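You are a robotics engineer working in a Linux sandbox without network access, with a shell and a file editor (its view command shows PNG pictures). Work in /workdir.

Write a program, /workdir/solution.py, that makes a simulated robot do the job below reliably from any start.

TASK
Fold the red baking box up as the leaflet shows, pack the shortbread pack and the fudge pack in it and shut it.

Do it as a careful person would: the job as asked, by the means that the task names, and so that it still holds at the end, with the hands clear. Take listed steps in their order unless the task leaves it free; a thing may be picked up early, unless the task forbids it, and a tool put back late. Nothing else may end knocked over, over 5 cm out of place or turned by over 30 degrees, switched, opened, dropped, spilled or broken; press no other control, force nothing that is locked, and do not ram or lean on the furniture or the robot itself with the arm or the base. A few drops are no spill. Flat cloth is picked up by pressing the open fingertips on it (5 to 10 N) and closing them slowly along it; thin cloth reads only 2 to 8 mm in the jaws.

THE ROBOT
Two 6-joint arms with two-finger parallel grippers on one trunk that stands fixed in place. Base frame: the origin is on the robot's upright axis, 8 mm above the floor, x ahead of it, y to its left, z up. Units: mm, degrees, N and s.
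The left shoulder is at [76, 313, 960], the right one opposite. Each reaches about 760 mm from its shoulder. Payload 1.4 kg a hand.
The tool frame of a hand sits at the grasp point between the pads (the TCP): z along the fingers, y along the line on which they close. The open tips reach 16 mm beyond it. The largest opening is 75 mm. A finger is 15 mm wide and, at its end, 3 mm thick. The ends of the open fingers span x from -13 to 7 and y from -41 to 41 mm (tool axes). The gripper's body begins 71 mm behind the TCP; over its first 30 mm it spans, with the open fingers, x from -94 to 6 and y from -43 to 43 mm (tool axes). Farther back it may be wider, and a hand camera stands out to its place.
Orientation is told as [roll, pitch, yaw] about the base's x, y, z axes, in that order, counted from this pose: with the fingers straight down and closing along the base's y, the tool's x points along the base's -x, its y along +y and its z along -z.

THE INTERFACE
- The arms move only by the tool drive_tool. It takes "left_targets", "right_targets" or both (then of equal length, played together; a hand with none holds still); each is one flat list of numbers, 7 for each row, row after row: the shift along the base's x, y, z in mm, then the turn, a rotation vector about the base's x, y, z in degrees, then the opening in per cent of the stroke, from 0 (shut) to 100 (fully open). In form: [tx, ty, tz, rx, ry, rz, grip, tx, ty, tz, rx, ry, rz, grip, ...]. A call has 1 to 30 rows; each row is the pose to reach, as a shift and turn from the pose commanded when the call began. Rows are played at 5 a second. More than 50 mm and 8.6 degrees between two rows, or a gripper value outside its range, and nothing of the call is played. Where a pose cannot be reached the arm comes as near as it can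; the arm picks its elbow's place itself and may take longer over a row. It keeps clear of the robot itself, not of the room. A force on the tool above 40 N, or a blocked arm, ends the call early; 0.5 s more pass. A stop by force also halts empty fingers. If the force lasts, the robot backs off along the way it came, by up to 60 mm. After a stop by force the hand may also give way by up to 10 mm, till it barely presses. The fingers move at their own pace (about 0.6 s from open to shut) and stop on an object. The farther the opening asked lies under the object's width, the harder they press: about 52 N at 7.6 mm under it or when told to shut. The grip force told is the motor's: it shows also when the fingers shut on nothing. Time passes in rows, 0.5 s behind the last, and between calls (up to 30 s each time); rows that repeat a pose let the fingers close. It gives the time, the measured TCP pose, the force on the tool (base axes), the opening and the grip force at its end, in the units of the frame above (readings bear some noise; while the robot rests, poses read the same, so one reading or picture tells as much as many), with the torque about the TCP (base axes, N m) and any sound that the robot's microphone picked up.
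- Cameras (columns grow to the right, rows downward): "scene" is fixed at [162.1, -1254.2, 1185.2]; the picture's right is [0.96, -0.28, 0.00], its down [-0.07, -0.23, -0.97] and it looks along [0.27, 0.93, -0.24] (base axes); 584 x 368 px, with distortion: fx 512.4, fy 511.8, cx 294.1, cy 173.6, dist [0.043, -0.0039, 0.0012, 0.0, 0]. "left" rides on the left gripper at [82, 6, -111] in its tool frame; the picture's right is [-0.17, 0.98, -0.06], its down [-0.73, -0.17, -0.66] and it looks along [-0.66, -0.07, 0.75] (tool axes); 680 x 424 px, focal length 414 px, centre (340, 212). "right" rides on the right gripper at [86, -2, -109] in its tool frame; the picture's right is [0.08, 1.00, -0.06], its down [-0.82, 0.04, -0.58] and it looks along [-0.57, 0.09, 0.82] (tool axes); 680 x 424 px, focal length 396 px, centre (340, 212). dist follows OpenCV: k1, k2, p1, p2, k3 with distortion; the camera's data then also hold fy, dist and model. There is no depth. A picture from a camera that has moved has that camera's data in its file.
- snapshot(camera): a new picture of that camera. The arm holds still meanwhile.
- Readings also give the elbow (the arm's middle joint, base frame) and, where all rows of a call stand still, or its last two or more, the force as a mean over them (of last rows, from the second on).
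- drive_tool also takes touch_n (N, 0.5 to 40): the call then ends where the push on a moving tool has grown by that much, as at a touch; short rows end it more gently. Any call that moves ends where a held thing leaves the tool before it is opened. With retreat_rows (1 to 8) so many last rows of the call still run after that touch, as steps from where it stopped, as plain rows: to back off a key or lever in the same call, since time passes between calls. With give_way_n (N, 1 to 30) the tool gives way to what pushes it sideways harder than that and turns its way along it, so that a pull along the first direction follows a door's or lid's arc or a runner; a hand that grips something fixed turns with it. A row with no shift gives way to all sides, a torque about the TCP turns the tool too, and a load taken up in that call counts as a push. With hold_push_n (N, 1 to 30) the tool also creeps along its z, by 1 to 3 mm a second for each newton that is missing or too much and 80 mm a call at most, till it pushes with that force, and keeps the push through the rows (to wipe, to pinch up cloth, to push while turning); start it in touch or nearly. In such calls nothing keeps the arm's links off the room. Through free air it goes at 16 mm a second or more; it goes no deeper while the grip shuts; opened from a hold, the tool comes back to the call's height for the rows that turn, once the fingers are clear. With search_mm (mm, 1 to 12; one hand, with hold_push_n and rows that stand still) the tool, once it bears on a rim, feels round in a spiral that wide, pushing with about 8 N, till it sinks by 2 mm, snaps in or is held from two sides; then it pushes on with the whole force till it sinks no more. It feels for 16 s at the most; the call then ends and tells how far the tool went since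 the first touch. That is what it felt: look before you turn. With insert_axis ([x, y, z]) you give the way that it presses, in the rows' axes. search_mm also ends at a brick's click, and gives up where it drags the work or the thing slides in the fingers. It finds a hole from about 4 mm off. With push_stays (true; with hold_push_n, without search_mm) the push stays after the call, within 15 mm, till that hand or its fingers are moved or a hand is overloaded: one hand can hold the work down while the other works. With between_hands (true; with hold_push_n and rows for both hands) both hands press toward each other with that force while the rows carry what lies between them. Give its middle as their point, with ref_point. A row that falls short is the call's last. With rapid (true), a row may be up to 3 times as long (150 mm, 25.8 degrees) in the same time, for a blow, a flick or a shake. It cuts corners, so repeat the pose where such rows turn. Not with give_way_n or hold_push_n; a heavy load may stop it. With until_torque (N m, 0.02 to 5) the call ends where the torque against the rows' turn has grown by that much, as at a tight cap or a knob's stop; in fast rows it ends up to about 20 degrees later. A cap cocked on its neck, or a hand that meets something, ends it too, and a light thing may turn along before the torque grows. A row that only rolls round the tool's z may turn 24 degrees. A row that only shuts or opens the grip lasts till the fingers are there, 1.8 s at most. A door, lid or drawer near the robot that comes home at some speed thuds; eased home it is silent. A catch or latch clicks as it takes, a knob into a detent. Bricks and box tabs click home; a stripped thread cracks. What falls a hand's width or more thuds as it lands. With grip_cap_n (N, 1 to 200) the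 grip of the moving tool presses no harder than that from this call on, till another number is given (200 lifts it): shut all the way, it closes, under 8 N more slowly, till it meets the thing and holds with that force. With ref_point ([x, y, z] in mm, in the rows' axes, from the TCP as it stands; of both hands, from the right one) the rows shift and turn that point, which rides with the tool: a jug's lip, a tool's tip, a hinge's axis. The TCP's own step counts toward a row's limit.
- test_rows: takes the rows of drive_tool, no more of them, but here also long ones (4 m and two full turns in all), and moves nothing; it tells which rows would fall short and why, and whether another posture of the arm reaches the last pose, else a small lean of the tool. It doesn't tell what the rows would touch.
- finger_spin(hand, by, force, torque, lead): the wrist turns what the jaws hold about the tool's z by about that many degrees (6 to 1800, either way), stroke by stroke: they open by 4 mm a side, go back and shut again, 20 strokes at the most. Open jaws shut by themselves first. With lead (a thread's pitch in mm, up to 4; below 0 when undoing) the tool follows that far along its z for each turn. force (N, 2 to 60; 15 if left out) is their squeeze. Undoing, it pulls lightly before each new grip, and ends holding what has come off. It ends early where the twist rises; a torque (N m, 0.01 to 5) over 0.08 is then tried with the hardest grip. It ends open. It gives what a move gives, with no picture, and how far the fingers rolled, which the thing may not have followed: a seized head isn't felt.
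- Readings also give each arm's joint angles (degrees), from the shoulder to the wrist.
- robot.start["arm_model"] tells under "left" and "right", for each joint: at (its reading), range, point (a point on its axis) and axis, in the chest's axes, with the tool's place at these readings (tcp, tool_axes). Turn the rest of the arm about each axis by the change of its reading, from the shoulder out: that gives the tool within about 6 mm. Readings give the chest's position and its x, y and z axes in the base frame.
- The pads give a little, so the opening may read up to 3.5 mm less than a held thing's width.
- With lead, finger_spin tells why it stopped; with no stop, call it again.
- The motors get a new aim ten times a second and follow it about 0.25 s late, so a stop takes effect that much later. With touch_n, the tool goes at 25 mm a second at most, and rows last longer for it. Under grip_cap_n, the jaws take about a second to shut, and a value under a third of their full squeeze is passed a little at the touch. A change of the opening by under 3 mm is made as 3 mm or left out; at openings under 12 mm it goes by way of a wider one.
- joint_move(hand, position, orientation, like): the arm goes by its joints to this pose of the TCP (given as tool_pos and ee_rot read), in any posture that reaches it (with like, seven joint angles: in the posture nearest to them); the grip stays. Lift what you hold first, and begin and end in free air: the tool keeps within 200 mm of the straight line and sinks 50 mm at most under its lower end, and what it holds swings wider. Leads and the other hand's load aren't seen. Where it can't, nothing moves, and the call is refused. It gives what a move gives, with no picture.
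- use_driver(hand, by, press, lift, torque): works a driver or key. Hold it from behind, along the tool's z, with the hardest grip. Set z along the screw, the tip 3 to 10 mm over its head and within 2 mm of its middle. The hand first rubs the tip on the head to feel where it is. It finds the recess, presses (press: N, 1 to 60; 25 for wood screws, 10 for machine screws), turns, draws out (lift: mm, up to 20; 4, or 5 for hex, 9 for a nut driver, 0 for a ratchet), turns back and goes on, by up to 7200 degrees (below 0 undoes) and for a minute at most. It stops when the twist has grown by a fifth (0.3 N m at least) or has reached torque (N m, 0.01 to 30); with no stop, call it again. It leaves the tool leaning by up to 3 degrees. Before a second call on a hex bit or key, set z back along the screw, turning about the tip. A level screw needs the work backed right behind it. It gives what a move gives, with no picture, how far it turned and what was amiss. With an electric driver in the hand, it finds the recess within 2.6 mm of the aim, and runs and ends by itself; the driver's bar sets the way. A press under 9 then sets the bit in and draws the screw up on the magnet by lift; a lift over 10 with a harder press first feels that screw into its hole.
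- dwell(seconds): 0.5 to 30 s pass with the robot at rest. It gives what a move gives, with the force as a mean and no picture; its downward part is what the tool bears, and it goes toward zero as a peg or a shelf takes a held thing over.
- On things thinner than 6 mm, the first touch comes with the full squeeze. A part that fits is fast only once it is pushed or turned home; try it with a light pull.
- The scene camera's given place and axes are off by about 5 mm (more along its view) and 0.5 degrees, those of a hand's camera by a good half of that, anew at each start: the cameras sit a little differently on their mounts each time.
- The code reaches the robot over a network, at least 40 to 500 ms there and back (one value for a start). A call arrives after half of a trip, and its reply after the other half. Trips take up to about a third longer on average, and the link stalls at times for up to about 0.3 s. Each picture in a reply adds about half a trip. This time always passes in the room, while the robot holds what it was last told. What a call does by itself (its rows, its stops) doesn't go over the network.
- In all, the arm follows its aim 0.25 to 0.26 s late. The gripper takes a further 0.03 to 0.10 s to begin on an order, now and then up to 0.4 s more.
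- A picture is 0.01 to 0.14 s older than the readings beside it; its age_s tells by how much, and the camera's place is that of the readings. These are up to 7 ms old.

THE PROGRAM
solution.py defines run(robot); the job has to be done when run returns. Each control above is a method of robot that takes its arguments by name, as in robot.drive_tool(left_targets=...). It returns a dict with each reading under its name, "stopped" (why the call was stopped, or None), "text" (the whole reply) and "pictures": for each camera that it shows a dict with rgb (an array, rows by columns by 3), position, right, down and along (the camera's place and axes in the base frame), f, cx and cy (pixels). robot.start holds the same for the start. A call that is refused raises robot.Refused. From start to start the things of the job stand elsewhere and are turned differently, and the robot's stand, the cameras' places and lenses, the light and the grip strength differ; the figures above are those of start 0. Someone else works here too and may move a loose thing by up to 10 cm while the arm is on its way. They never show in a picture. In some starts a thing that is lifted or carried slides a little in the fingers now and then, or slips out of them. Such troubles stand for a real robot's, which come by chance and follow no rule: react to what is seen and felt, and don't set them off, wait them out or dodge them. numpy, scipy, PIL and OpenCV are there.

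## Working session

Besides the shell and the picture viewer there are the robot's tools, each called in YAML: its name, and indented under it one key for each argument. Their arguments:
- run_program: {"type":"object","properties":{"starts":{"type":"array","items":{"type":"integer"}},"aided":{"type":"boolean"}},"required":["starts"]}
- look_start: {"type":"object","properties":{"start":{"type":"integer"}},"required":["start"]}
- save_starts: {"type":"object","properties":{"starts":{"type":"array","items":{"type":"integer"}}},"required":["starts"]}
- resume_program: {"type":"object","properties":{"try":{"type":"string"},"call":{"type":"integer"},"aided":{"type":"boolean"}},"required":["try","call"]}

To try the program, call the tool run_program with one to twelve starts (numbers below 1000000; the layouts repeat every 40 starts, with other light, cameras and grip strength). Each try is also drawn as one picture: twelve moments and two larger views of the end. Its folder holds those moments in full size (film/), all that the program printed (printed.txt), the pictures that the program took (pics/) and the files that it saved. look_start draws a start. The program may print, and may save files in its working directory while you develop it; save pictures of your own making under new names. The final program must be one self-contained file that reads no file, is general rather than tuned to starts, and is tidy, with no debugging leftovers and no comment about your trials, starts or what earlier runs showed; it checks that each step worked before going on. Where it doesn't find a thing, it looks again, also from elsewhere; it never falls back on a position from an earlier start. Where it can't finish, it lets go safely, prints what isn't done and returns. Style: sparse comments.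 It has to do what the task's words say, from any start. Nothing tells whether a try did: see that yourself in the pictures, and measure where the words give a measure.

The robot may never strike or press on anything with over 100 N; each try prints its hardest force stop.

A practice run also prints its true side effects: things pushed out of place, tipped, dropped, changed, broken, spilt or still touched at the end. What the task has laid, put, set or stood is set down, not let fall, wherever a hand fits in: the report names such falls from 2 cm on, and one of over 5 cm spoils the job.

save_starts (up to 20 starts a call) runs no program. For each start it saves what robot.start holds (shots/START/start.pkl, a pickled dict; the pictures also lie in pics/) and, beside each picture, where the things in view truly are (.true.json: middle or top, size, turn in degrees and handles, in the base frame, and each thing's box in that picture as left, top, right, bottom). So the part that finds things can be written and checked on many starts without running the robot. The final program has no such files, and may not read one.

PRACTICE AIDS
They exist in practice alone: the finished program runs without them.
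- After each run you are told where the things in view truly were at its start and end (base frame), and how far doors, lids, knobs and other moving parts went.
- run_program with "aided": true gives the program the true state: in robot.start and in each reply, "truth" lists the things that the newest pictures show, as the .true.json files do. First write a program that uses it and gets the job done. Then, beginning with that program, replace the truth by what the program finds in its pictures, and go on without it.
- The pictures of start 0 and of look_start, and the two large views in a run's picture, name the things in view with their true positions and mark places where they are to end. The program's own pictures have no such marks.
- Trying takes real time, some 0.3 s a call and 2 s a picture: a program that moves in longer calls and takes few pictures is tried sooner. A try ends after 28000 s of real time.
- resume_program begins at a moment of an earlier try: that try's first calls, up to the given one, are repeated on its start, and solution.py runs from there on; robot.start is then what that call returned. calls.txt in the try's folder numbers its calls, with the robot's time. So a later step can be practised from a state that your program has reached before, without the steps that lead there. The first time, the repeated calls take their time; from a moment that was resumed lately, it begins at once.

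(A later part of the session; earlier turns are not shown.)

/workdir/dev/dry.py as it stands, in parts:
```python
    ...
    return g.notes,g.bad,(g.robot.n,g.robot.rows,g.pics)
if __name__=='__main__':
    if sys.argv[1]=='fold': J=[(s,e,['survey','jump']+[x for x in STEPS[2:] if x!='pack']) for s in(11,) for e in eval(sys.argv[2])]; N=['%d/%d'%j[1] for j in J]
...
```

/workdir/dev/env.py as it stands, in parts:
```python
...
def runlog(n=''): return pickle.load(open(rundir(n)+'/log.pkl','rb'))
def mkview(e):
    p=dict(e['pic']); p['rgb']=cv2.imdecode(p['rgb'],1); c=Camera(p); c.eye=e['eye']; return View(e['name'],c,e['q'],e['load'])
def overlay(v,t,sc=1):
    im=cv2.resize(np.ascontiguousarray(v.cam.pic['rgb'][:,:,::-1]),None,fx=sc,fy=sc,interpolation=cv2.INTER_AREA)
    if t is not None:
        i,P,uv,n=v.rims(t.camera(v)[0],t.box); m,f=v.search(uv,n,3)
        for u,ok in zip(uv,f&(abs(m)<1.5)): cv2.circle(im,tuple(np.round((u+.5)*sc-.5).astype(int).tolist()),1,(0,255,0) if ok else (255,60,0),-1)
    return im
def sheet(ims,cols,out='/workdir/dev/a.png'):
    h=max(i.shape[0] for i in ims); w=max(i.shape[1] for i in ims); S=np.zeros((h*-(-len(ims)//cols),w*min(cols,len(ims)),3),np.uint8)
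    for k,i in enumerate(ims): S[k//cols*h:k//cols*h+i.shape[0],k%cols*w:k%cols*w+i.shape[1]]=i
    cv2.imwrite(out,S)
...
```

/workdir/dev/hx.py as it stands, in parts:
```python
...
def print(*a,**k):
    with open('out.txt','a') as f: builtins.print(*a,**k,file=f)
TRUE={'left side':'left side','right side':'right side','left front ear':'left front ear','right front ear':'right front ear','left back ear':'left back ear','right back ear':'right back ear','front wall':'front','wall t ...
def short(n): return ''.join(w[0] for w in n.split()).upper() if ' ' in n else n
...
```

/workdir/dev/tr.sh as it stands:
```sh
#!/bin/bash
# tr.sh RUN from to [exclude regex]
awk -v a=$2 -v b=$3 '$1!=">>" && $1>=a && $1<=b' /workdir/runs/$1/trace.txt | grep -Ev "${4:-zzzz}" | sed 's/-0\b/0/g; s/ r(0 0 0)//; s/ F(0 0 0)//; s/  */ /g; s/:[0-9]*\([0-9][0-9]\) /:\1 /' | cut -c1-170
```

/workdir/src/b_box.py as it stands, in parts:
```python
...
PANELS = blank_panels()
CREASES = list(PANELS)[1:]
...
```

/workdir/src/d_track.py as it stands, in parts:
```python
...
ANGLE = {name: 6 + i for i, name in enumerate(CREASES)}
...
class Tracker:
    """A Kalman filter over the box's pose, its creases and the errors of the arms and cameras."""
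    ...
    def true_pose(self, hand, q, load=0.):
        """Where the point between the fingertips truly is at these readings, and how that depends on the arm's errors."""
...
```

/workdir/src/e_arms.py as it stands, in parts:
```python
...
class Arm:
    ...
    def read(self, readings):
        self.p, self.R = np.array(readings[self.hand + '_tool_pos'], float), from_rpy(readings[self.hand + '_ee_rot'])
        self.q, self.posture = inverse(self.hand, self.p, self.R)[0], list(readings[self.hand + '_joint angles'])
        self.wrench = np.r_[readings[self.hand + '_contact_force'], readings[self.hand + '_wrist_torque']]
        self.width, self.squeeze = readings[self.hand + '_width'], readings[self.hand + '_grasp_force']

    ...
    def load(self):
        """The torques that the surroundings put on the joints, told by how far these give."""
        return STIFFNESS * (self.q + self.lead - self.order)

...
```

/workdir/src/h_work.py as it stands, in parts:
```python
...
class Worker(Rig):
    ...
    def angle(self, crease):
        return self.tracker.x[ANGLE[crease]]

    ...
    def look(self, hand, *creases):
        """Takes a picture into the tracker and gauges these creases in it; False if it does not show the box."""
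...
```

```bash
cd /workdir; cat src/f_room.py src/i_packs.py
```

```text
# ---------------------------------------------------------------- room for the hands

# Balls that fill a hand: place in tool axes from the fingertips, radius, and the finger that they ride on.
BALLS = np.array([(x, y, -91, 16, 0) for x in (-80, -56, -32, -8) for y in (-36, -12, 12, 36)]
                 + [(-44, 0, -121, 32, 0), (-44, 0, -156, 32, 0), (-44, 0, -191, 38, 0), (90, 0, -134, 18, 0), (40, 0, -131, 10, 0)]
                 + [(x, s * y, z, r, s) for s in (1, -1) for x, y, z, r in (
                     (0, 1, -5, 5), (-5, 3, -18, 8), (-5, 4, -36, 10), (-22, 4, -36, 10), (-6, 8, -62, 13), (-35, 8, -58, 13), (-65, 10, -72, 13))])
RADII = np.r_[BALLS[:, 3], [38] * 4]


def hand_balls(hand, aim):
    q, _ = inverse(hand, aim.tip - aim.R @ TIP, aim.R)
    _, _, _, joints = forward(hand, q)
    forearm = np.linspace(joints[3], joints[2], 5)[:4]
    return np.vstack([(BALLS[:, :3] + np.outer(BALLS[:, 4], Y) * aim.width / 2) @ aim.R.T + aim.tip, forearm])


def gap_to_block(balls, middle, R, half):
    beyond = abs((balls - middle) @ R) - half
    return (np.linalg.norm(np.maximum(beyond, 0), axis=1) + np.minimum(beyond.max(1), 0) - RADII).min()


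def gap_to_trunk(balls):
    return min(gap_to_block(balls, [0, 0, 880], np.eye(3), [145, 420, 40]), gap_to_block(balls, [0, 0, 700], np.eye(3), [70, 70, 900]))


def gap_between(balls, others):
    return (np.linalg.norm(balls[:, None] - others, axis=2) - RADII[:, None] - RADII).min()


# ---------------------------------------------------------------- making room, and handling the packs

PACK_GRIP = 10.
PACK_POINTS = level_grid(0, (66, 22), 22).reshape(-1, 3) * [1, 1.2, 0]
BLANK_AREA = np.array([[-135, -195], [135, 353]])
WORK_AREA = np.array([[-160, -325], [160, 390]])
FOLDED_AREA = np.array([[-92, -95], [92, 340]])
GRASPS = sorted(((max(lean / 10, -lean / 4) + (roll / 6) ** 2 + (shift / 12) ** 2, lean, roll, shift) for lean in (-18, -9, 0, 10, 20, 28, 35)
                 for roll in range(-15, 16, 5) for shift in (-30, -15, 0, 15, 30)))


def gap_to_area(points, box, area):
    flat = ((points - box.origin) @ box.R)[:, :2]
    return np.linalg.norm(flat - np.clip(flat, *area), axis=1).min()


def box_path(box, goal, n):
    return [box.placed(*(box.origin + f * (goal.origin - box.origin))[:2], box.yaw + f * wrap(goal.yaw - box.yaw)) for f in np.linspace(0, 1, n)]


class Pack:
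    """A lying pack, by the middle of its top."""

    def __init__(self, place, yaw):
        self.place, self.yaw = place, yaw
        self.points = place + PACK_POINTS @ spin(2, yaw).T

    def gap_to(self, other):
        return np.linalg.norm(self.points[:, None] - other.points, axis=2).min()

    def grasp(self, way, lean, roll, shift):
        blade = way * spin(2, self.yaw) @ X
        return Aim(self.place + shift * blade + (5 * abs(sin(lean)) + 32 * abs(sin(roll)) - 16.5) * Z, rot(roll * blade) @ tool(blade, lean), STROKE)


class Packer(Worker):
    def __init__(self, robot):
        super().__init__(robot)
        self.packs, self.table, self.goal = {}, None, None

    def survey(self):
        """Finds the blank, the table's edge and the packs, and chooses where to fold."""
        pictures, tracker = self.robot.start['pictures'], self.tracker
        for hand, arm in self.arms.items():
            self.mount[hand] = mount_error(pictures[hand], arm.p, arm.R, arm.width)[0]
        views = [self.view(name, pictures[name]) for name in ('scene', *HANDS)]
        found = find_blank(tracker, views)
        for k, more in enumerate(self.look_round()):
            views += more
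            if found:
                tracker.unsettle(1, .5)
                for view in more:
                    tracker.follow(view)
            found = found or find_blank(tracker, views)
            if found and k > 2:
                break
        else:
            raise Unfinished('the blank is not to be seen')
        for kind in PACKS:
            self.spot(kind, views)
        table = self.table = Table(tracker, views)
        way = np.sign(cos(tracker.box.yaw))
        self.away, (self.lid_hand, self.front_hand) = way * X, HANDS[::int(way)]
        borne = [table.crossing - way * y * sin(table.yaw) + margin for y, margin in ((-240, 15), (-80, 60), (60, 60), (340, 10))]
        self.goal = tracker.box.placed(np.clip(max(borne), 380, 412), -30 * way, 90 - 90 * way)

    def spot(self, kind, views, middle=(480, 0), reach=(320, 800)):
        level = np.array([*middle[:2], self.level + 2 * PACK_HALF[2]])
        likeness, place, yaw = max((find_pack(kind, view, self.tracker.camera(view)[0], level, reach) for view in views), key=lambda fit: fit[0])
        self.packs.pop(kind, None)
        if likeness > .58:
            self.packs[kind] = Pack(place, yaw)
        return kind in self.packs

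    def locate(self, kind):
        if kind not in self.packs and not any(self.spot(kind, views + [self.view('scene')]) for views in self.look_round(2)):
            raise Unfinished(f'the {kind} pack is not to be seen')
        return self.packs[kind]

    def best_grasp(self, pack, walls=None, hands=HANDS, limit=np.inf):
        """The hand and the most upright grasp that reach a pack, clear of a box whose walls stand."""
        for cost, *form in GRASPS:
            options = []
            for hand in hands:
                for way in (1, -1) * bool(cost <= limit and np.linalg.norm((pack.place - shoulder(hand))[:2]) < 740):
                    aim = pack.grasp(way, *form)
                    room = self.room(hand, aim)
                    if room > 0 and walls and gap_to_area(pack.points, walls, FOLDED_AREA) > 0:
                        room = min(room, gap_to_block(hand_balls(hand, aim), walls.at(0, 122, 25), walls.R, [90, 217, 25]) - 8)
                    if room > 0 and self.room(hand, aim.but(shift=65 * Z)) > 0:
                        options.append((room, hand, (way, *form)))
            if options:
                return max(options)[1:]
        return None

    def reaching(self, hand, point, force=(0, 0, 0)):
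        """An aim for the shut fingers that leans as far as the distance demands."""
        out = (point - shoulder(hand)) * [1, 1, 0]
        return Aim(point, tool(unit(out), np.clip((np.linalg.norm(out) - 420) / 4.6, 0, 38 if point[2] < self.level + 16 else 48)), 0, force=force)

    def draw_near(self, pack):
        """Slides a pack that no grasp reaches, by a light touch on its top."""
        hand = min(HANDS, key=lambda hand: np.linalg.norm(pack.place - shoulder(hand)))
        way = unit((shoulder(hand) + [360, 120 * SIDE[hand], 0] - pack.place) * [1, 1, 0])
        touch = max((pack.place + shift * spin(2, pack.yaw) @ X for shift in (-35, 35)), key=lambda point: point @ way)
        self.go(hand, self.reaching(hand, touch + 50 * Z))
        self.move(hand, self.reaching(hand, touch), self.reaching(hand, touch, -4 * Z), self.reaching(hand, touch + 70 * way, 2 * way - 4 * Z), step=6)

    def pick(self, kind):
        """Grips a pack where it is seen to lie; gives the hand and its grasp, or None."""
        walls = self.tracker.box if self.angle('front') > 45 else None
        pack = self.locate(kind)
        plan = self.best_grasp(pack, walls)
        hand = plan[0] if plan else min(HANDS, key=lambda hand: np.linalg.norm(pack.place - shoulder(hand)))
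        self.rest(OTHER[hand])
        for _ in range(4):
            above = pack.grasp(*plan[1]) if plan else self.reaching(hand, pack.place + 70 * unit(shoulder(hand) - pack.place))
            self.go(hand, max((above.but(shift=75 * Z + back * above.R[:, 0], width=STROKE) for back in (35, 0)), key=lambda aim: self.room(hand, aim) > 0))
            view = self.view(hand)
            self.tracker.unsettle(1, .5, 1)
            self.tracker.follow(view)
            if not self.spot(kind, [view], pack.place, 130):
                return None
            before, pack = pack, self.packs[kind]
            plan = self.best_grasp(pack, walls, [hand])
            if np.linalg.norm(pack.place - before.place) < 10:
                break
        if not plan:
            if not self.best_grasp(pack, walls):
                self.draw_near(pack)
            return None
        arm, aim = self.arms[hand], pack.grasp(*plan[1])
        if walls and gap_to_area(pack.points, walls, FOLDED_AREA) < 20:
            aim = aim.but(width=64)
        self.travel({hand: aim.but(shift=55 * Z)})
        self.move(hand, aim.but(shift=26 * Z))
        self.settle(hand, 2.5, 1)
        self.move(hand, aim, step=7)
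        self.move(hand, *[aim.but(width=52, tighter=30)] * 6, grip_cap_n=PACK_GRIP)
        if self.holds_pack(hand):
            return hand, plan[1]
        self.move(hand, arm.now().but(width=aim.width), grip_cap_n=200)
        return None

    def holds_pack(self, hand):
        return 42 < self.arms[hand].width < 60 and self.arms[hand].squeeze > 3

    def carry(self, hand, aim, height):
        """Takes the held pack to that height above the aim; False if it is lost on the way."""
        self.withdraw(hand, height + 4)
        if self.holds_pack(hand):
            self.travel({hand: aim.but(shift=height * Z, width=52, tighter=30, force=Z)}, 24)
        return self.holds_pack(hand)

    def set_down(self, hand, aim):
        held = aim.but(width=52, tighter=30)
        for height, step in ((30, 10), (10, 7), (-3, 4)):
            if self.holds_pack(hand):
                self.move(hand, held.but(shift=height * Z), step=step)
        loose = self.arms[hand].now().but(width=62)
        self.move(hand, loose, loose, grip_cap_n=200)
        self.withdraw(hand)

    def parking_place(self, kind, hand, way, lean, shift):
        """The best free spot for a held pack, and the hand's aim there."""
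        table, path = self.table, box_path(self.tracker.box, self.goal, 7)
        others, spots = [pack for name, pack in self.packs.items() if name != kind], []
        for place in level_grid([440, 420 * SIDE[hand], self.level + 20], (220, 220), 20).reshape(-1, 3):
            for turn in (0, 45, -45, 90, -90):
                pack = Pack(place, turn + 90 - 90 * way)
                behind, along = table.place(pack.points).T
                if behind.min() > 8 and behind.max() < 380:
                    detour = 1000 * (gap_to_area(pack.points, self.goal, WORK_AREA) < 12) + 2 * max(abs(along.mean()) - 420, 0)
                    spots.append((detour + abs(np.linalg.norm((place - shoulder(hand))[:2]) - 380) + abs(place[1]) + abs(turn), pack))
        for _, pack in sorted(spots, key=lambda spot: spot[0]):
            aim = pack.grasp(way, lean, 0, shift)
            if (all(pack.gap_to(other) > 30 for other in others) and all(gap_to_area(pack.points, box, BLANK_AREA) > 25 for box in path)
                    and (abs(table.place(pack.place)[1]) < 425 or table.looks_bare(pack.points)) and self.room(hand, aim) > 0):
                return pack, aim
        raise Unfinished(f'there is no room for the {kind} pack')

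    def clear_away(self, kind, sliding):
        """Sets a pack aside if it lies where the blank is to slide, where the hands are to work or where they could not get it later."""
        def attempt(_):
            pack = self.locate(kind)
            if sliding:
                free = all(gap_to_area(pack.points, box, BLANK_AREA) > 15 for box in box_path(self.tracker.box, self.goal, 7))
            else:
                free = gap_to_area(pack.points, self.goal, WORK_AREA) > 0 and self.best_grasp(pack, self.goal, limit=4)
            if not free and (held := self.pick(kind)):
                hand, (way, lean, _, shift) = held
                pack, aim = self.parking_place(kind, hand, way, lean, shift)
                del self.packs[kind]
                if self.carry(hand, aim, 32 if self.angle('left side') + self.angle('right side') < 45 else 64):
                    self.set_down(hand, aim)
                    self.spot(kind, [self.view(hand)], pack.place, 60)
            return free
        self.insist(attempt, 8, f'the {kind} pack cannot be set aside')

    def slide(self, path, spots):
        """Presses on the box at these spots, one for each hand, and slides it along the path."""
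        tracks = {hand: np.array([box.at(*spot, HALF_CARD) for box in path]) for hand, spot in spots.items()}
        for hand, track in tracks.items():
            self.move(hand, self.reaching(hand, track[0] + 12 * Z), step=20)
            self.move(hand, *(self.reaching(hand, track[0], -force * Z) for force in (0, 3, 10)), step=5)
        orders = {}
        for hand, track in tracks.items():
            steps = np.diff(track, axis=0)
            pulls = 4.2 * steps / np.maximum(np.linalg.norm(steps, axis=1, keepdims=True), 8 / len(steps))
            aims = [self.reaching(hand, track[0], f * pulls[0] - 10 * Z) for f in (.4, .8)]
            orders[hand] = self.arms[hand].orders(aims + [self.reaching(hand, point, pull - 10 * Z) for point, pull in zip(track[1:], pulls)])
        self.play(orders)
        for hand in spots:
            if self.arms[hand].aim:
                self.settle(hand, 5, 1, 2)
        self.play({hand: self.arms[hand].orders([self.arms[hand].now().but(force=-force * Z) for force in (8, 3, 0)]) for hand in spots})
        self.tracker.x[[0, 1, YAW]] = *path[-1].origin[:2], path[-1].yaw
        self.tracker.unsettle(15, 5)

    def sliding_plan(self):
        """A path toward the goal, and the spots at which both hands, or else one, can press all along it."""
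        box = self.tracker.box
        across = (0, -55, 55, -105, 105) if self.angle('left side') + self.angle('right side') < 45 else (0,)

        def within_reach(hand, rows, path):
            spots = sorted(((x, y) for y in rows for x in across if panel_at(np.array([x, y])) >= 0), key=lambda spot: np.hypot(spot[0], spot[1] - rows[0]))
            return next((spot for spot in spots if all(self.table.place(pose.at(*spot))[0] > 25 and self.room(hand, self.reaching(hand, pose.at(*spot))) > 3
                                                       for pose in path[::4] + path[-1:])), None)
        path = box_path(box, self.goal, int((np.linalg.norm(self.goal.origin - box.origin) + 3 * abs(wrap(self.goal.yaw - box.yaw))) / 10) + 3)
        for part in (path, path[:len(path) // 2 + 1]):
            spots = {self.front_hand: within_reach(self.front_hand, (-20, -60) if len(across) == 1 else (-60, -115, 0), part),
                     self.lid_hand: within_reach(self.lid_hand, (250, 290, 210), part)}
            if all(spots.values()):
                return part, spots
        shift = self.goal.at(0, 70) - box.at(0, 70)
        shift += self.edge[1] @ X * max(0, 60 - self.table.place(box.at(0, 230) + shift)[0])
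        path = box_path(box, box.placed(*(box.origin + shift)[:2], box.yaw), int(np.linalg.norm(shift) / 10) + 3)
        for hand in sorted(HANDS, key=lambda hand: np.linalg.norm(box.at(0, 70) - shoulder(hand))):
            if spot := within_reach(hand, (60, 0, 170), path):
                return path, {hand: spot}
        raise Unfinished('the box lies out of reach')

    def in_place(self, shift, turn):
        box = self.tracker.box
        return np.linalg.norm((box.at(0, 70) - self.goal.at(0, 70))[:2] * [1, .6]) < shift and abs(wrap(box.yaw - self.goal.yaw)) < turn

    def arrange(self):
        """Slides the box to where both hands can work on it, with the packs out of the way."""
        def attempt(k):
            if self.in_place(12 + k, 3 + k / 3):
                return True
            for kind in PACKS:
                self.clear_away(kind, True)
            path, spots = self.sliding_plan()
            self.rest(*(hand for hand in HANDS if hand not in spots or self.arms[hand].p[1] * SIDE[hand] < 100 and k == 0))
            for hand in spots:
                self.withdraw(hand, 100)
            self.travel({hand: self.reaching(hand, path[0].at(*spot, 100)) for hand, spot in spots.items()})
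            if not any([self.look(hand) for hand in spots]):
                self.seek_box(next(iter(spots)))
            if max(np.linalg.norm(self.tracker.box.at(*spot) - path[0].at(*spot)) for spot in spots.values()) < 15:
                self.slide(box_path(self.tracker.box, path[-1], len(path)), spots)
                for hand in spots:
                    self.withdraw(hand, 100)
                if not any([self.look(hand) for hand in spots]):
                    self.seek_box(next(iter(spots)))
            return False
        self.insist(attempt, 10, 'the box cannot be slid into reach')
        for kind in PACKS:
            self.clear_away(kind, False)

    def pack_in(self, kind, y):
        """Lays a pack across the box, y from its middle."""
        def attempt(_):
            if not (held := self.pick(kind)):
                return False
            hand, (_, lean, _, shift) = held
            del self.packs[kind]

            def berth():
                return Pack(self.tracker.box.at(0, y, HALF_CARD + 20), self.tracker.box.yaw).grasp(self.away[0], lean, 0, shift)
            if not self.carry(hand, berth(), 66):
                return False
            if not self.look(hand):
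                self.seek_box(hand)
            if not self.carry(hand, berth(), 56):
                return False
            self.settle(hand, 2, 2)
            self.set_down(hand, berth())
            self.approach(hand, self.plane(-45, y, Y, 5)(0, 115, 0, STROKE, 0))
            if not self.spot(kind, [self.last_view], berth().point, 60):
                return False
            flat = (self.packs[kind].points - self.tracker.box.origin) @ self.tracker.box.R
            return abs(flat[:, 0]).max() < 77 and -72 < flat[:, 1].min() and flat[:, 1].max() < 88
        self.insist(attempt, 6, f'the {kind} pack cannot be laid in the box')
```

```bash
cd /workdir; dev/tr.sh 072_start43 406 457 'travel' | sed 's/ o([-0-9 ]*)//'
```

```text
406 pinch:73 r (-50 269 16) e(2 1 1) |7 w74/0 LW=41
407 bend:94 r (-130 268 5) e(-3 0 1) r(0 1 0) |4 w74/0
408 bend:96 r (-84 266 19) e(16 -2 -8) r(0 -3 0) F(4 1 3) |5 w50/2 LW=85 lid=2
409 settle:20 r (-92 267 26) e(8 -1 -1) r(0 -2 0) F(3 1 2) |6 w50/1 LW=75 lid=4
410 bend:00 r (-75 268 28) e(2 0 -2) r(0 -1 0) F(5 1 2) |8 w20/2 LW=90 dB(2 1 -2 -2)
411 settle:20 r (-75 270 28) e(2 2 -2) r(0 -1 0) F(5 0 2) |8 w20/2
412 settle:20 r (-74 268 28) e(3 0 -2) F(5 0 3) |8 w20/2
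413 settle:20 r (-75 270 31) e(2 2 1) r(0 -1 0) F(4 0 1) |7 w19/2 lid=6
414 bend:00 r (-72 269 26) e(-5 1 -1) r(0 1 0) F(4 0 1) |8 w13/2 LW=91 lid=3
415 settle:20 r (-72 269 26) e(-4 1 -1) r(0 1 0) F(5 0 2) |10 w13/2 LW=92
416 settle:20 r (-72 269 27) e(-4 1 0) r(0 1 0) F(6 -1 2) |7 w13/3
417 settle:20 r (-70 269 28) e(-3 1 1) r(0 1 0) F(6 -1 2) |9 w13/3
418 bend:00 r (-70 269 26) e(-8 1 3) r(0 2 0) F(6 -1 1) |10 w13/3 LW=94
419 settle:20 r (-70 269 26) e(-8 1 3) r(0 1 0) F(6 -1 0) |3 w13/3
420 settle:20 r (-63 270 23) e(-1 2 -1) F(6 -1 1) |9 w13/3 LW=96 lid=2 dB(2 0 -2 -4)
421 bend:03 r (-65 267 9) e(-12 -1 3) r(0 3 0) F(4 -1 0) |5 w13/2 LW=94 lid=0
422 bend:05 r (-65 266 7) e(-13 -2 1) r(0 3 0) F(4 -1 -4) |6 w13/2 
423 bend:07 r (-104 268 76) e(2 0 -4) F(0 0 2) |3 w60/0 LW=55
425 look#72 r inspect:95 (0 0 -2 0) LW=55/55
427 look#73 r bend:91 (3 1 -2 0)
428 bend:92 r (-116 271 19) e(1 3 -3) F(0 0 2) |4 w72/0 dB(3 1 -2 0)
429 bend:96 r (-84 269 20) e(16 1 -7) r(0 -3 0) F(3 0 2) |6 w50/1 LW=85
430 settle:20 r (-89 270 23) e(11 2 -4) r(0 -3 0) F(2 0 1) |2 w50/0 LW=78 lid=2
431 bend:00 r (-81 268 28) e(-4 0 -2) r(0 1 0) F(5 0 2) |2 w20/2 LW=91 lid=4
432 settle:20 r (-81 267 29) e(-4 -1 0) r(0 1 0) F(5 1 2) |4 w20/2
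433 settle:20 r (-80 267 31) e(-3 -1 2) r(0 1 0) F(5 1 2) |9 w20/3 LW=92 lid=5
434 settle:20 r (-81 268 31) e(-3 0 1) r(0 1 0) F(5 1 2) |2 w20/2
435 bend:00 r (-75 268 26) e(-7 0 -1) r(0 1 0) F(6 0 1) |8 w13/3 LW=96 lid=3
436 settle:20 r (-67 271 25) e(1 3 -1) F(6 0 2) |7 w13/3 dB(2 1 -2 -2)
437 bend:00 r (-66 271 23) e(-4 3 -1) r(0 1 0) F(6 0 2) |8 w13/3 LW=97 lid=1
438 settle:20 r (-66 271 24) e(-4 3 1) r(0 1 0) F(6 -1 1) |3 w13/3 LW=98
439 settle:20 r (-63 271 23) e(-1 3 0) r(1 0 0) F(7 -1 1) |9 w13/3 LW=103
440 settle:20 r (-63 272 23) e(-1 4 0) r(1 0 0) F(7 -2 1) |9 w13/3
441 bend:03 r (-67 268 12) e(-14 0 6) r(0 3 0) F(4 -2 -2) |6 w13/2 LW=94 lid=0
442 bend:05 r (-67 268 10) e(-14 0 4) r(0 3 0) F(5 -2 -4) |8 w13/2 
443 bend:07 r (-105 270 78) e(1 2 -2) F(0 0 1) |2 w60/0 LW=59
445 look#74 r inspect:95 (0 1 -2 0) LW=59/59
447 look#75 r bend:91 (1 1 -2 0)
448 bend:92 r (-111 271 21) e(3 3 -2) F(0 0 2) |2 w69/0 
449 bend:00 r (-77 269 26) e(1 1 -4) r(0 -1 0) F(5 0 0) |8 w20/3 LW=102
450 settle:20 r (-77 269 27) e(0 1 -3) F(5 0 2) |10 w20/3
451 bend:00 r (-68 270 24) e(-1 2 -3) F(6 0 1) |8 w13/3 LW=119
452 settle:20 r (-67 269 27) e(0 1 1) F(6 0 0) |5 w13/3
453 bend:00 r (-62 270 23) e(0 2 -1) r(1 0 0) F(5 0 -1) |8 w13/2 LW=131
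454 bend:03 r (-53 269 7) e(0 1 1) r(1 0 0) F(1 -1 -4) |7 w13/3 LW=170
455 bend:05 r (-53 269 6) e(0 1 0) r(1 0 0) F(2 0 -6) |8 w13/2 LW=172
456 bend:07 r (-107 270 79) e(-1 2 -1) |3 w60/0 LW=91
```

```bash
cd /workdir; cat dev/env.py dev/ed.py dev/mont.py; cat src/g_things.py | sed -n 60,101p; ls dev
```

```text
import glob,pickle,sys,json
for _f in sorted(glob.glob('/workdir/src/*.py')): exec(compile(open(_f).read(),_f,'exec'))
exec(open('/workdir/dev/hx.py').read()); from builtins import print
def rundir(n=''): return sorted(glob.glob('/workdir/runs/%s*'%n))[-1]
def runlog(n=''): return pickle.load(open(rundir(n)+'/log.pkl','rb'))
def mkview(e):
    p=dict(e['pic']); p['rgb']=cv2.imdecode(p['rgb'],1); c=Camera(p); c.eye=e['eye']; return View(e['name'],c,e['q'],e['load'])
def overlay(v,t,sc=1):
    im=cv2.resize(np.ascontiguousarray(v.cam.pic['rgb'][:,:,::-1]),None,fx=sc,fy=sc,interpolation=cv2.INTER_AREA)
    if t is not None:
        i,P,uv,n=v.rims(t.camera(v)[0],t.box); m,f=v.search(uv,n,3)
        for u,ok in zip(uv,f&(abs(m)<1.5)): cv2.circle(im,tuple(np.round((u+.5)*sc-.5).astype(int).tolist()),1,(0,255,0) if ok else (255,60,0),-1)
    return im
def sheet(ims,cols,out='/workdir/dev/a.png'):
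    h=max(i.shape[0] for i in ims); w=max(i.shape[1] for i in ims); S=np.zeros((h*-(-len(ims)//cols),w*min(cols,len(ims)),3),np.uint8)
    for k,i in enumerate(ims): S[k//cols*h:k//cols*h+i.shape[0],k%cols*w:k%cols*w+i.shape[1]]=i
    cv2.imwrite(out,S)
def shot(s):
    T={}
    for c in ('scene','left','right'):
        for t in json.load(open(f'/workdir/shots/{s}/pics/000_{c}.true.json'))['things']: T[t['name'].replace('red baking box ','').replace('red baking ','')]=t
    return pickle.load(open(f'/workdir/shots/{s}/start.pkl','rb')),T
def truepose(T):
    c=np.array(T['box']['centre']); L={'lid flap':(0,332.2),'lid':(0,226.3),'inner wall':(0,-170),'left lid wing':(-100.7,229.5),'right lid wing':(100.7,229.5),'box':(0,0),'wall top':(0,-143.1),'front wall':(0,-115.7),'back wall':(0,115.7),'left side':(-110.7,0),'right side':(110.7,0)}
    a=np.array([complex(*L[k]) for k in L if k in T]); b=np.array([complex(*T[k]['centre'][:2]) for k in L if k in T])
    r=((b-b.mean())*np.conj(a-a.mean())).sum(); r/=abs(r); o=b.mean()-r*a.mean()
    return np.array([o.real,o.imag,(sum(T['box']['foot_top_z'])+c[2])/3]),np.degrees(np.angle(r))
FLAT_=dict.fromkeys(CREASES,0)
def startviews(st): return [View(c,Camera(st['pictures'][c]),inverse(c,np.array(st[c+'_tool_pos']),from_rpy(st[c+'_ee_rot']))[0] if c!='scene' else None) for c in ('scene','left','right')]
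def found(s):
    t=Tracker(); t.x,t.P=pickle.load(open('/workdir/dev/found.pkl','rb'))[s]; return t
import glob
def sub(old,new,count=1):
    hits=[f for f in sorted(glob.glob('/workdir/src/*.py'))+['/workdir/dev/hx.py'] if old in open(f).read()]
    assert len(hits)==1,(hits,old[:80])
    s=open(hits[0]).read(); assert count==0 or s.count(old)==count,(s.count(old),old[:80])
    open(hits[0],'w').write(s.replace(old,new))
def redef(new):
    """replace the method/function with the same name as the first def in new"""
    import re
    m=re.match(r'\n*( *)def (\w+)\(',new); ind,name=m.groups(); new=new.strip('\n')+'\n'
    hits=[f for f in sorted(glob.glob('/workdir/src/*.py')) if re.search(r'^%sdef %s\('%(ind,name),open(f).read(),re.M)]
    assert len(hits)==1,(hits,name)
    L=open(hits[0]).read().split('\n'); idx=[i for i,l in enumerate(L) if l.startswith('%sdef %s('%(ind,name))]; assert len(idx)==1,name
    i=idx[0]; j=i+1
    while j<len(L) and (not L[j].strip() or L[j].startswith(ind+' ')): j+=1
    while not L[j-1].strip(): j-=1
    open(hits[0],'w').write('\n'.join(L[:i]+new.rstrip('\n').split('\n')+L[j:]))
def drop(name,ind='    '):
    redef('%sdef %s():\n%s    @@'%(ind,name,ind)); sub('%sdef %s():\n%s    @@\n\n'%(ind,name,ind)+'\n'*(not ind),'')
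# mont.py run sel cols scale [overlay]
exec(open('/workdir/dev/env.py').read())
a=sys.argv[1:]+[None]*5; L=runlog(a[0] or ''); sel=a[1] or ':'
idx=eval('list(range(len(L)))[%s]'%sel) if ':' in sel else eval('[%s]'%sel); ims=[]
for i in idx:
    e=L[i]; t=None
    if a[4]: t=Tracker(); t.x=e.get('post',e['x'])
    im=overlay(mkview(e),t,float(a[3] or .65)); cv2.putText(im,'%d %s c%d'%(i,e['name'],e['call']),(4,14),0,.5,(0,255,255)); ims.append(im)
sheet(ims,int(a[2] or 3))
    contrast = np.median(ends) - np.median(label)
    return likeness * (contrast > .15 if kind == 'shortbread' else contrast < -.1 and np.median(ends) < .1), place, yaw


class Table:
    """The table's near edge, and how much each of some views looks like its bare top."""

    def __init__(self, tracker, views):
        self.level, self.looks = tracker.box.origin[2] - HALF_CARD, []
        patch = level_grid([460, 0, self.level], (100, 420), 8)
        for view in views:
            cam = tracker.camera(view)[0]
            colour = np.dstack([view.tone / .07, (view.light[..., 1] - view.light[..., 2]) / .1, view.light[..., 1] / .25])
            wood, shown = cam.top_view(colour, patch)
            shown &= cam.top_view(view.card, patch)[0] < 0
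            if shown.sum() > 100:
                self.looks.append((view, cam, colour, 1 / (1 + ((colour - np.median(wood[shown], 0)) ** 2).sum(2) / 3)))
        self.crossing, self.yaw = self.find_edge()
        self.origin, self.R = np.array([self.crossing, 0, self.level]), spin(2, self.yaw)

    def find_edge(self):
        """Where the edge crosses y = 0, and its yaw."""
        crossings, yaws, along = np.meshgrid(np.arange(130., 380, 2), np.arange(-18., 18.1, .75), np.arange(-480., 481, 20), indexing='ij')
        points = np.stack([crossings - along * sin(yaws), along * cos(yaws), 0 * along + self.level], -1).reshape(-1, along.shape[2], 3)
        score = 0
        for view, cam, colour, like in self.looks:
            near = X * np.maximum(cam.depth(points)[..., None] / cam.focal[0] * 2, 4)
            (inner, shown), (outer, _) = (cam.top_view(colour, points + s * near) for s in (1, -1))
            inside, outside = (np.mean([cam.top_view(like, points + s * (near + d * X))[0] for d in (0, 15, 40)], 0) for s in (1, -1))
            shown &= cam.sees(points - near - 40 * X) & (cam.top_view(view.card, points - near)[0] <= 0)
            for height in (845, 920):
                shown &= (points + (cam.eye - points) * (height - self.level) / (cam.eye[2] - self.level))[..., 0] > 158
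            score += (shown * np.tanh(np.linalg.norm(inner - outer, axis=2) / 1.5) * (inside - outside)).sum(1)
        return crossings[..., 0].flat[np.argmax(score)], yaws[..., 0].flat[np.argmax(score)]

    def place(self, points):
        """How far behind the edge, and how far along it."""
        return ((points - self.origin) @ self.R)[..., :2]

    def looks_bare(self, points):
        seen = [cam.top_view(like, points[None] * [1, 1, 0] + self.level * Z) for _, cam, _, like in self.looks]
        return np.mean(np.max([like * shown for like, shown in seen], 0) > .5) > .8
a.png
b.png
ba.py
bp.py
cal.pkl
cal.py
cal2.pkl
cal2.py
cal3.pkl
cal3.py
dry.py
dry_old.py
e1.py
e2.py
e3.py
e4.py
e5.py
e6.py
e7.py
e8.py
e9.py
ed.py
edges.pkl
env.py
ex.py
fit0.py
found.pkl
hx.py
hx_old.py
kin.py
kp.py
lib.py
m0.png
m1.png
m2.png
m3.png
mk.sh
mont.py
mosaic.npy
o.sh
pr.py
reach.py
src_old
summ.py
t.py
t0.py
t1.py
t2.py
tipfit.py
tr.sh
vis.py
x1.py
x2.py
x3.py
xp.py
```

```bash
cd /workdir; cat > dev/gt.py <<'E'
# gt.py runs... : replay gauges offline
exec(open('/workdir/dev/env.py').read())
def replay(e,creases):
    w=object.__new__(Worker); w.tracker=Tracker(); w.tracker.x,w.tracker.P=e['x'].copy(),e['P'].copy(); v=mkview(e); w.view=lambda h:v
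    ok=w.look(e['name'],*creases); return ok,w
def tr(e,n): return {TRUE[k]:t['now'] for k,t in e['truth'].items() if k in TRUE}.get(n,np.nan)
def pinched(e):
    t=Tracker(); t.x=e['x']; b=t.box; p=(t.true_pose(e['name'],e['q'])[0]-b.origin)@b.R
    return min(('left side','right side','inner','flap','left wing','right wing'),key=lambda n:np.linalg.norm(np.array(PANELS[n][1])-p[:2]))
if __name__=='__main__':
  for r in sys.argv[2:]:
    for d in sorted(glob.glob('/workdir/runs/%s*'%r)):
        out=[]
        for i,e in enumerate(pickle.load(open(d+'/log.pkl','rb'))):
            cr=e.get('creases') or ((pinched(e),) if e['by'].startswith('pinch') else ())
            if not cr or sys.argv[1] not in e['by']: continue
            ok,w=replay(e,cr)
            out+=['%d:%s=%.0f/%.0f%s'%(i,short(n),w.angle(n),tr(e,n),'' if ok else 'L') if abs(w.angle(n)-tr(e,n))>4 or not ok else '%.0f'%tr(e,n) for n in cr]
        print(d[-11:],*out)
E
export OMP_NUM_THREADS=1; python3 dev/gt.py pinch 070 071 072 & python3 dev/gt.py inspect 070 071 072 > /tmp/g2.txt; wait; cat /tmp/g2.txt
```

```text
070_start41 0 0 0 0
070_start44
070_start46 0 0 17 0 0 0 8 0 0 -0 3 3
070_start51 0 0 0 0 6 0 0 0 0 0
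071_start41 0 0 16 0 0 0 0 -0 -0 -0 -0 0 0 0 0 22 0 0 0 0 0 10 0 0 0 0 0 0 0 0 0
071_start44 0 0 6 0 0 -0 -0 -0 0 0 0 1 1 1 1 24 0 0 6 6
071_start46 0 0 0 0 9 0 0 12 -0 -0 0 0 0 10 0 0 0 7 0 0 1 1
071_start51 0 0 0 0 3 0 0 9 -0 -0 0 0 0 0 0 15 0 0 4 6 23 0 0 0 0 5 7 7
072_start42 0 0 8 0 0 10 -0 -0 0 0 8 0 0 7 0 0 2
072_start43 0 0 0 0 0 0 0 0 20 0 0 9 0 0 3 26
072_start46 0 0 7 0 0 -0 -0 0 0 9 0 0 3 24 47 47 47 47 47 47 47 47 47 47 47 47 47 47 47 47 47 47 47 47 47 47 47 47 47
072_start51 0 0 5 0 0 -0 -0 0 0 23 50 53 54 55 56 56 56 57 57 57 58 58
070_start41 26:RS=29/21 75 76 77 78 82 42:RBE=72/44L 42:LBE=-9/-33L 44 -33 44 -34
070_start44
070_start46 77 81 77 77 77 92 91 90 91 0 3 50:front=75/51 25 53:inner=59/37 24 56:inner=50/35 24 59:inner=52/34 23 62:inner=47/33 23 65:inner=47/33 68:front=29/23 68:inner=24/32 23 71:inner=47/32
070_start51 76 77
071_start41 76 85 80 88 88 91 91 91 90 90 52 54 55 56 56 57 58 59 90
071_start44 81 87 82 89 93 93 92 92 90 89
071_start46 69 82 86 79 88 90 90 88 89 90 90 54 56 57 57 59 60 90
071_start51 23:RS=81/57 78 88 82 90 92 92 92 92 90 90 54 55 57 58 59 60 92 94 83:flap=63/48
072_start42 80 85 84 90 90 90 89 89 73 96 87 61
072_start43 80 87 79 85 90 88 88 90 54 92 55 59 91 57 89:lid=85/95
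072_start46 78 85 79 87 90 90 90 89
072_start51 80 86 81 89 92 92 92 92
```

```bash
cd /workdir; cat > /tmp/t.py <<'E'
__name__='x'; exec(open('/workdir/dev/gt.py').read())
ims=[]
for r,i in (('071_start51',23),('071_start51',83),('072_start43',89),('072_start42',76)):
    e=runlog(r)[i]; ok,w=replay(e,e['creases']); print(r,i,[(short(n),round(w.angle(n)),round(e['x'][ANGLE[n]]),tr(e,n)) for n in CREASES if abs(w.angle(n)-tr(e,n))>4])
    ims.append(overlay(mkview(e),w.tracker,.9))
sheet(ims,2)
E
python3 /tmp/t.py
```

```text
071_start51 23 [('RS', 81, 86, 56.8), ('RFE', -25, -24, 0.0), ('RBE', -24, -24, 0.0)]
071_start51 83 [('front', 89, 89, 51.4), ('rim', 90, 90, 53.2), ('inner', 90, 90, 63.2), ('flap', 63, 62, 47.8), ('LFE', 94, 94, 89.4), ('RFE', 94, 94, 88.3)]
072_start43 89 [('rim', 82, 83, 89.5), ('back', 92, 88, 87.5), ('lid', 85, 90, 94.6)]
072_start42 76 [('rim', 84, 83, 90.1), ('back', 6, 15, 0.3)]
```

View /workdir/dev/a.png

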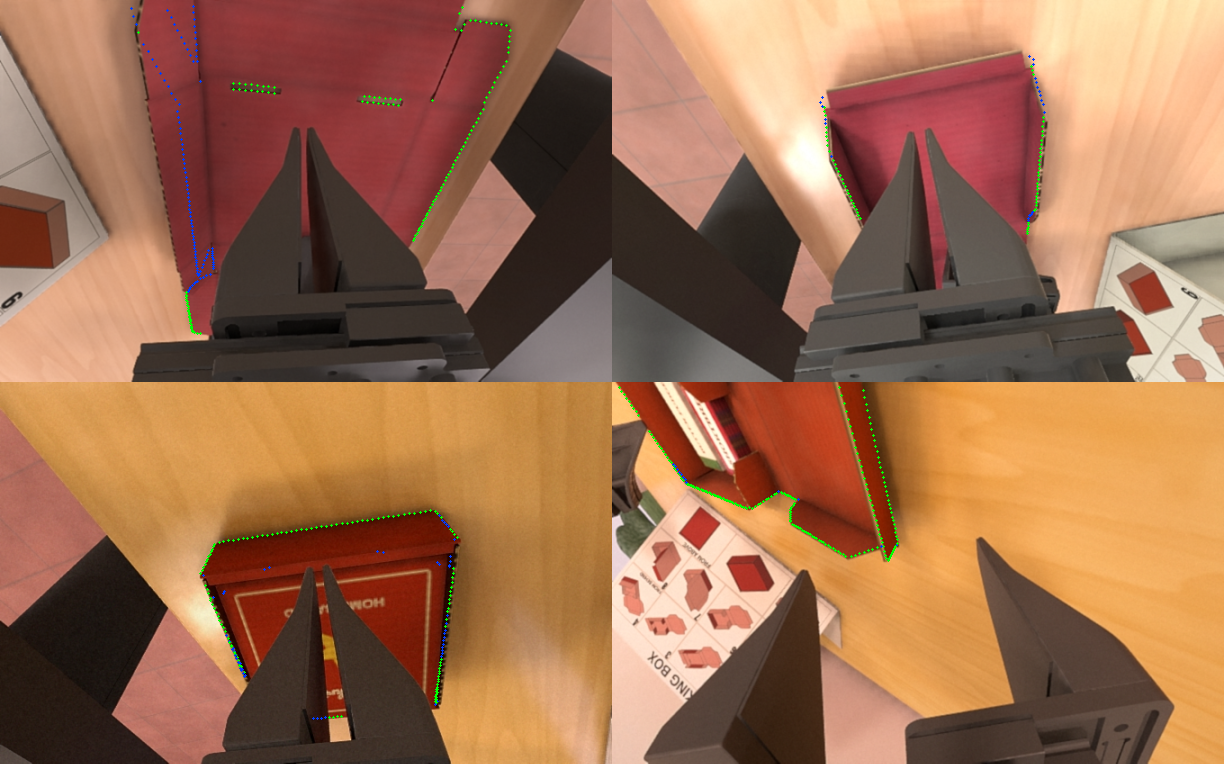

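```bash
cd /workdir; dev/tr.sh 072_start43 34 64 'travel' | sed 's/ o([-0-9 ]*)//'; dev/tr.sh 072_start43 526 548 'travel' | sed 's/ o([-0-9 ]*)//'
```

```text
34 look#14 r arrange:97 (-1 2 -1 0)
35 slide:33 l (0 -60 16) e(0 0 2) F(0 0 -1) |3 w0/43 
36 slide:34 l (0 -59 3) e(0 1 1) F(0 0 -10) |14 w0/43
37 slide:33 r (3 252 12) e(3 2 -1) F(0 0 2) |1 w0/43 
38 slide:34 r (3 252 3) e(3 2 1) F(0 0 -10) |15 w0/43 
39 slide:41 l (94 -52 2) e(-9 -1 1) r(0 2 0) F(5 1 -9) |12 w0/43 dB(36 -8 -1 10)
39 slide:41 r (-5 236 3) e(6 -2 2) r(-1 -1 0) F(-2 -4 -11) |14 w0/43
40 settle:20 l (98 -51 2) e(-5 0 0) r(0 1 -1) F(6 1 -10) |9 w0/43
41 settle:20 r (-5 236 3) e(6 -2 2) r(-1 -1 0) F(-2 -3 -11) |16 w0/43
42 slide:45 l (105 -50 3) e(7 0 1) r(0 -2 0) F(0 0 -1) |2 w0/43
42 slide:45 r (-9 237 3) e(-4 1 0) F(0 0 -1) |5 w0/43
43 withdraw:33 l (-4 -61 96) e(0 -3 -3) F(0 0 2) |2 w0/44 dB(-46 3 -1 -11)
44 withdraw:33 r (5 248 97) e(0 2 -1) F(0 0 1) |3 w0/44 
45 look#15 l arrange:97 (1 3 -2 0)
46 look#16 r arrange:97 (1 1 -2 0)
48 look#17 l arrange:97 (1 2 -2 0)
49 look#18 r arrange:97 (0 2 -2 0)
50 slide:33 l (3 -60 14) e(3 0 0) F(0 0 1) |4 w0/43
51 slide:34 l (1 -59 1) e(1 1 -1) F(0 0 -10) |12 w0/43
52 slide:33 r (3 250 13) e(3 0 -1) F(0 0 2) |3 w0/44
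53 slide:34 r (4 251 2) e(4 1 1) r(0 -1 0) F(0 0 -10) |13 w0/43 
54 slide:41 l (43 -47 1) e(-14 4 0) r(1 3 0) F(5 0 -9) |9 w0/43 dB(12 3 -2 2)
54 slide:41 r (5 254 3) e(7 0 1) r(0 -2 0) F(-2 0 -11) |12 w0/43 
55 settle:20 l (60 -45 1) e(2 5 -1) r(0 0 -1) F(6 0 -9) |10 w0/44 dB(14 3 -2 3)
56 settle:20 r (5 253 3) e(7 0 1) r(0 -1 0) F(-2 0 -11) |12 w0/43
57 slide:45 l (70 -51 2) e(10 -5 1) r(-1 -3 0) |6 w0/43
57 slide:45 r (4 253 2) e(-1 -1 -1) r(0 1 0) F(-1 0 1) |4 w0/44
58 withdraw:33 l (3 -57 94) e(-1 -2 -5) F(0 0 2) |3 w0/43 dB(-32 2 -2 -8)
59 withdraw:33 r (9 250 99) e(2 1 0) F(0 0 1) |3 w0/43 
60 look#19 l arrange:97 (0 2 -2 0)
61 look#20 r arrange:97 (1 1 -2 0)
63 look#21 l arrange:97 (1 3 -3 0)
64 look#22 r arrange:97 (0 3 -3 0)
526 swing_lid:07 r (1 361 4) e(1 1 -4) F(0 -1 0) |2 w0/43 
527 swing_lid:08 r (2 262 98) e(2 0 0) r(-1 0 0) F(0 -1 -1) |2 w0/43 flap=52 lid=2 back=32
528 swing_lid:09 r (0 92 194) e(0 -2 -1) |7 w0/43 lid=8 back=84
529 swing_lid:10 r (2 -8 151) e(2 2 -3) F(0 -1 0) |7 w0/44 lid=44 back=90
530 swing_lid:11 r (2 -33 121) e(2 2 -3) F(0 0 -1) |7 w0/43 lid=60
531 shut:62 l (1 -137 69) e(1 1 -2) |2 w0/39 
532 tuck:24 r (0 -6 86) e(0 -1 -1) F(0 0 -2) |2 w0/43 lid=69
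533 tuck:26 l (-1 -40 138) e(-1 0 0) |3 w74/0 LBE=90
534 look#88 l tuck:27 (0 0 -2 0)
535 tuck:28 l (1 -42 96) e(1 -2 -2) |2 w74/0 lid=71 dB(0 0 -2 0)
536 tuck:29 r (0 104 7) e(0 0 -1) |3 w0/43
537 tuck:30 r (2 105 -2) e(2 1 0) F(0 -2 -15) |20 w0/43 
538 tuck:31 l (1 -33 87) e(1 -6 -6) r(-2 0 0) F(0 4 0) |8 w47/2 back=87 flap=94 lid=78
539 settle:20 l (1 -29 91) e(1 -3 -2) r(-1 0 1) F(0 4 1) |4 w47/2 flap=102 lid=77
540 settle:20 l (1 -28 91) e(1 -2 -2) F(0 4 1) |5 w47/2 flap=106
541 settle:20 l (2 -27 95) e(2 -1 2) r(0 -1 0) F(0 5 0) |5 w47/2 flap=107 lid=75
542 tuck:33 l (2 -32 71) e(2 0 -1) r(-1 0 0) F(-1 4 2) |4 w47/2 flap=111 lid=86
543 tuck:35 l (1 -36 54) e(1 -2 -9) r(-1 0 0) F(0 -1 -1) |1 w47/0 flap=88 lid=91
544 tuck:36 l (0 -37 46) e(0 0 -3) F(0 0 -11) |11 w44/0 flap=85 lid=94
545 tuck:37 l (-2 -58 139) e(-2 1 -1) F(0 0 1) |6 w75/0
546 tuck:38 r (-2 173 109) e(-2 2 -1) |4 w0/42
```

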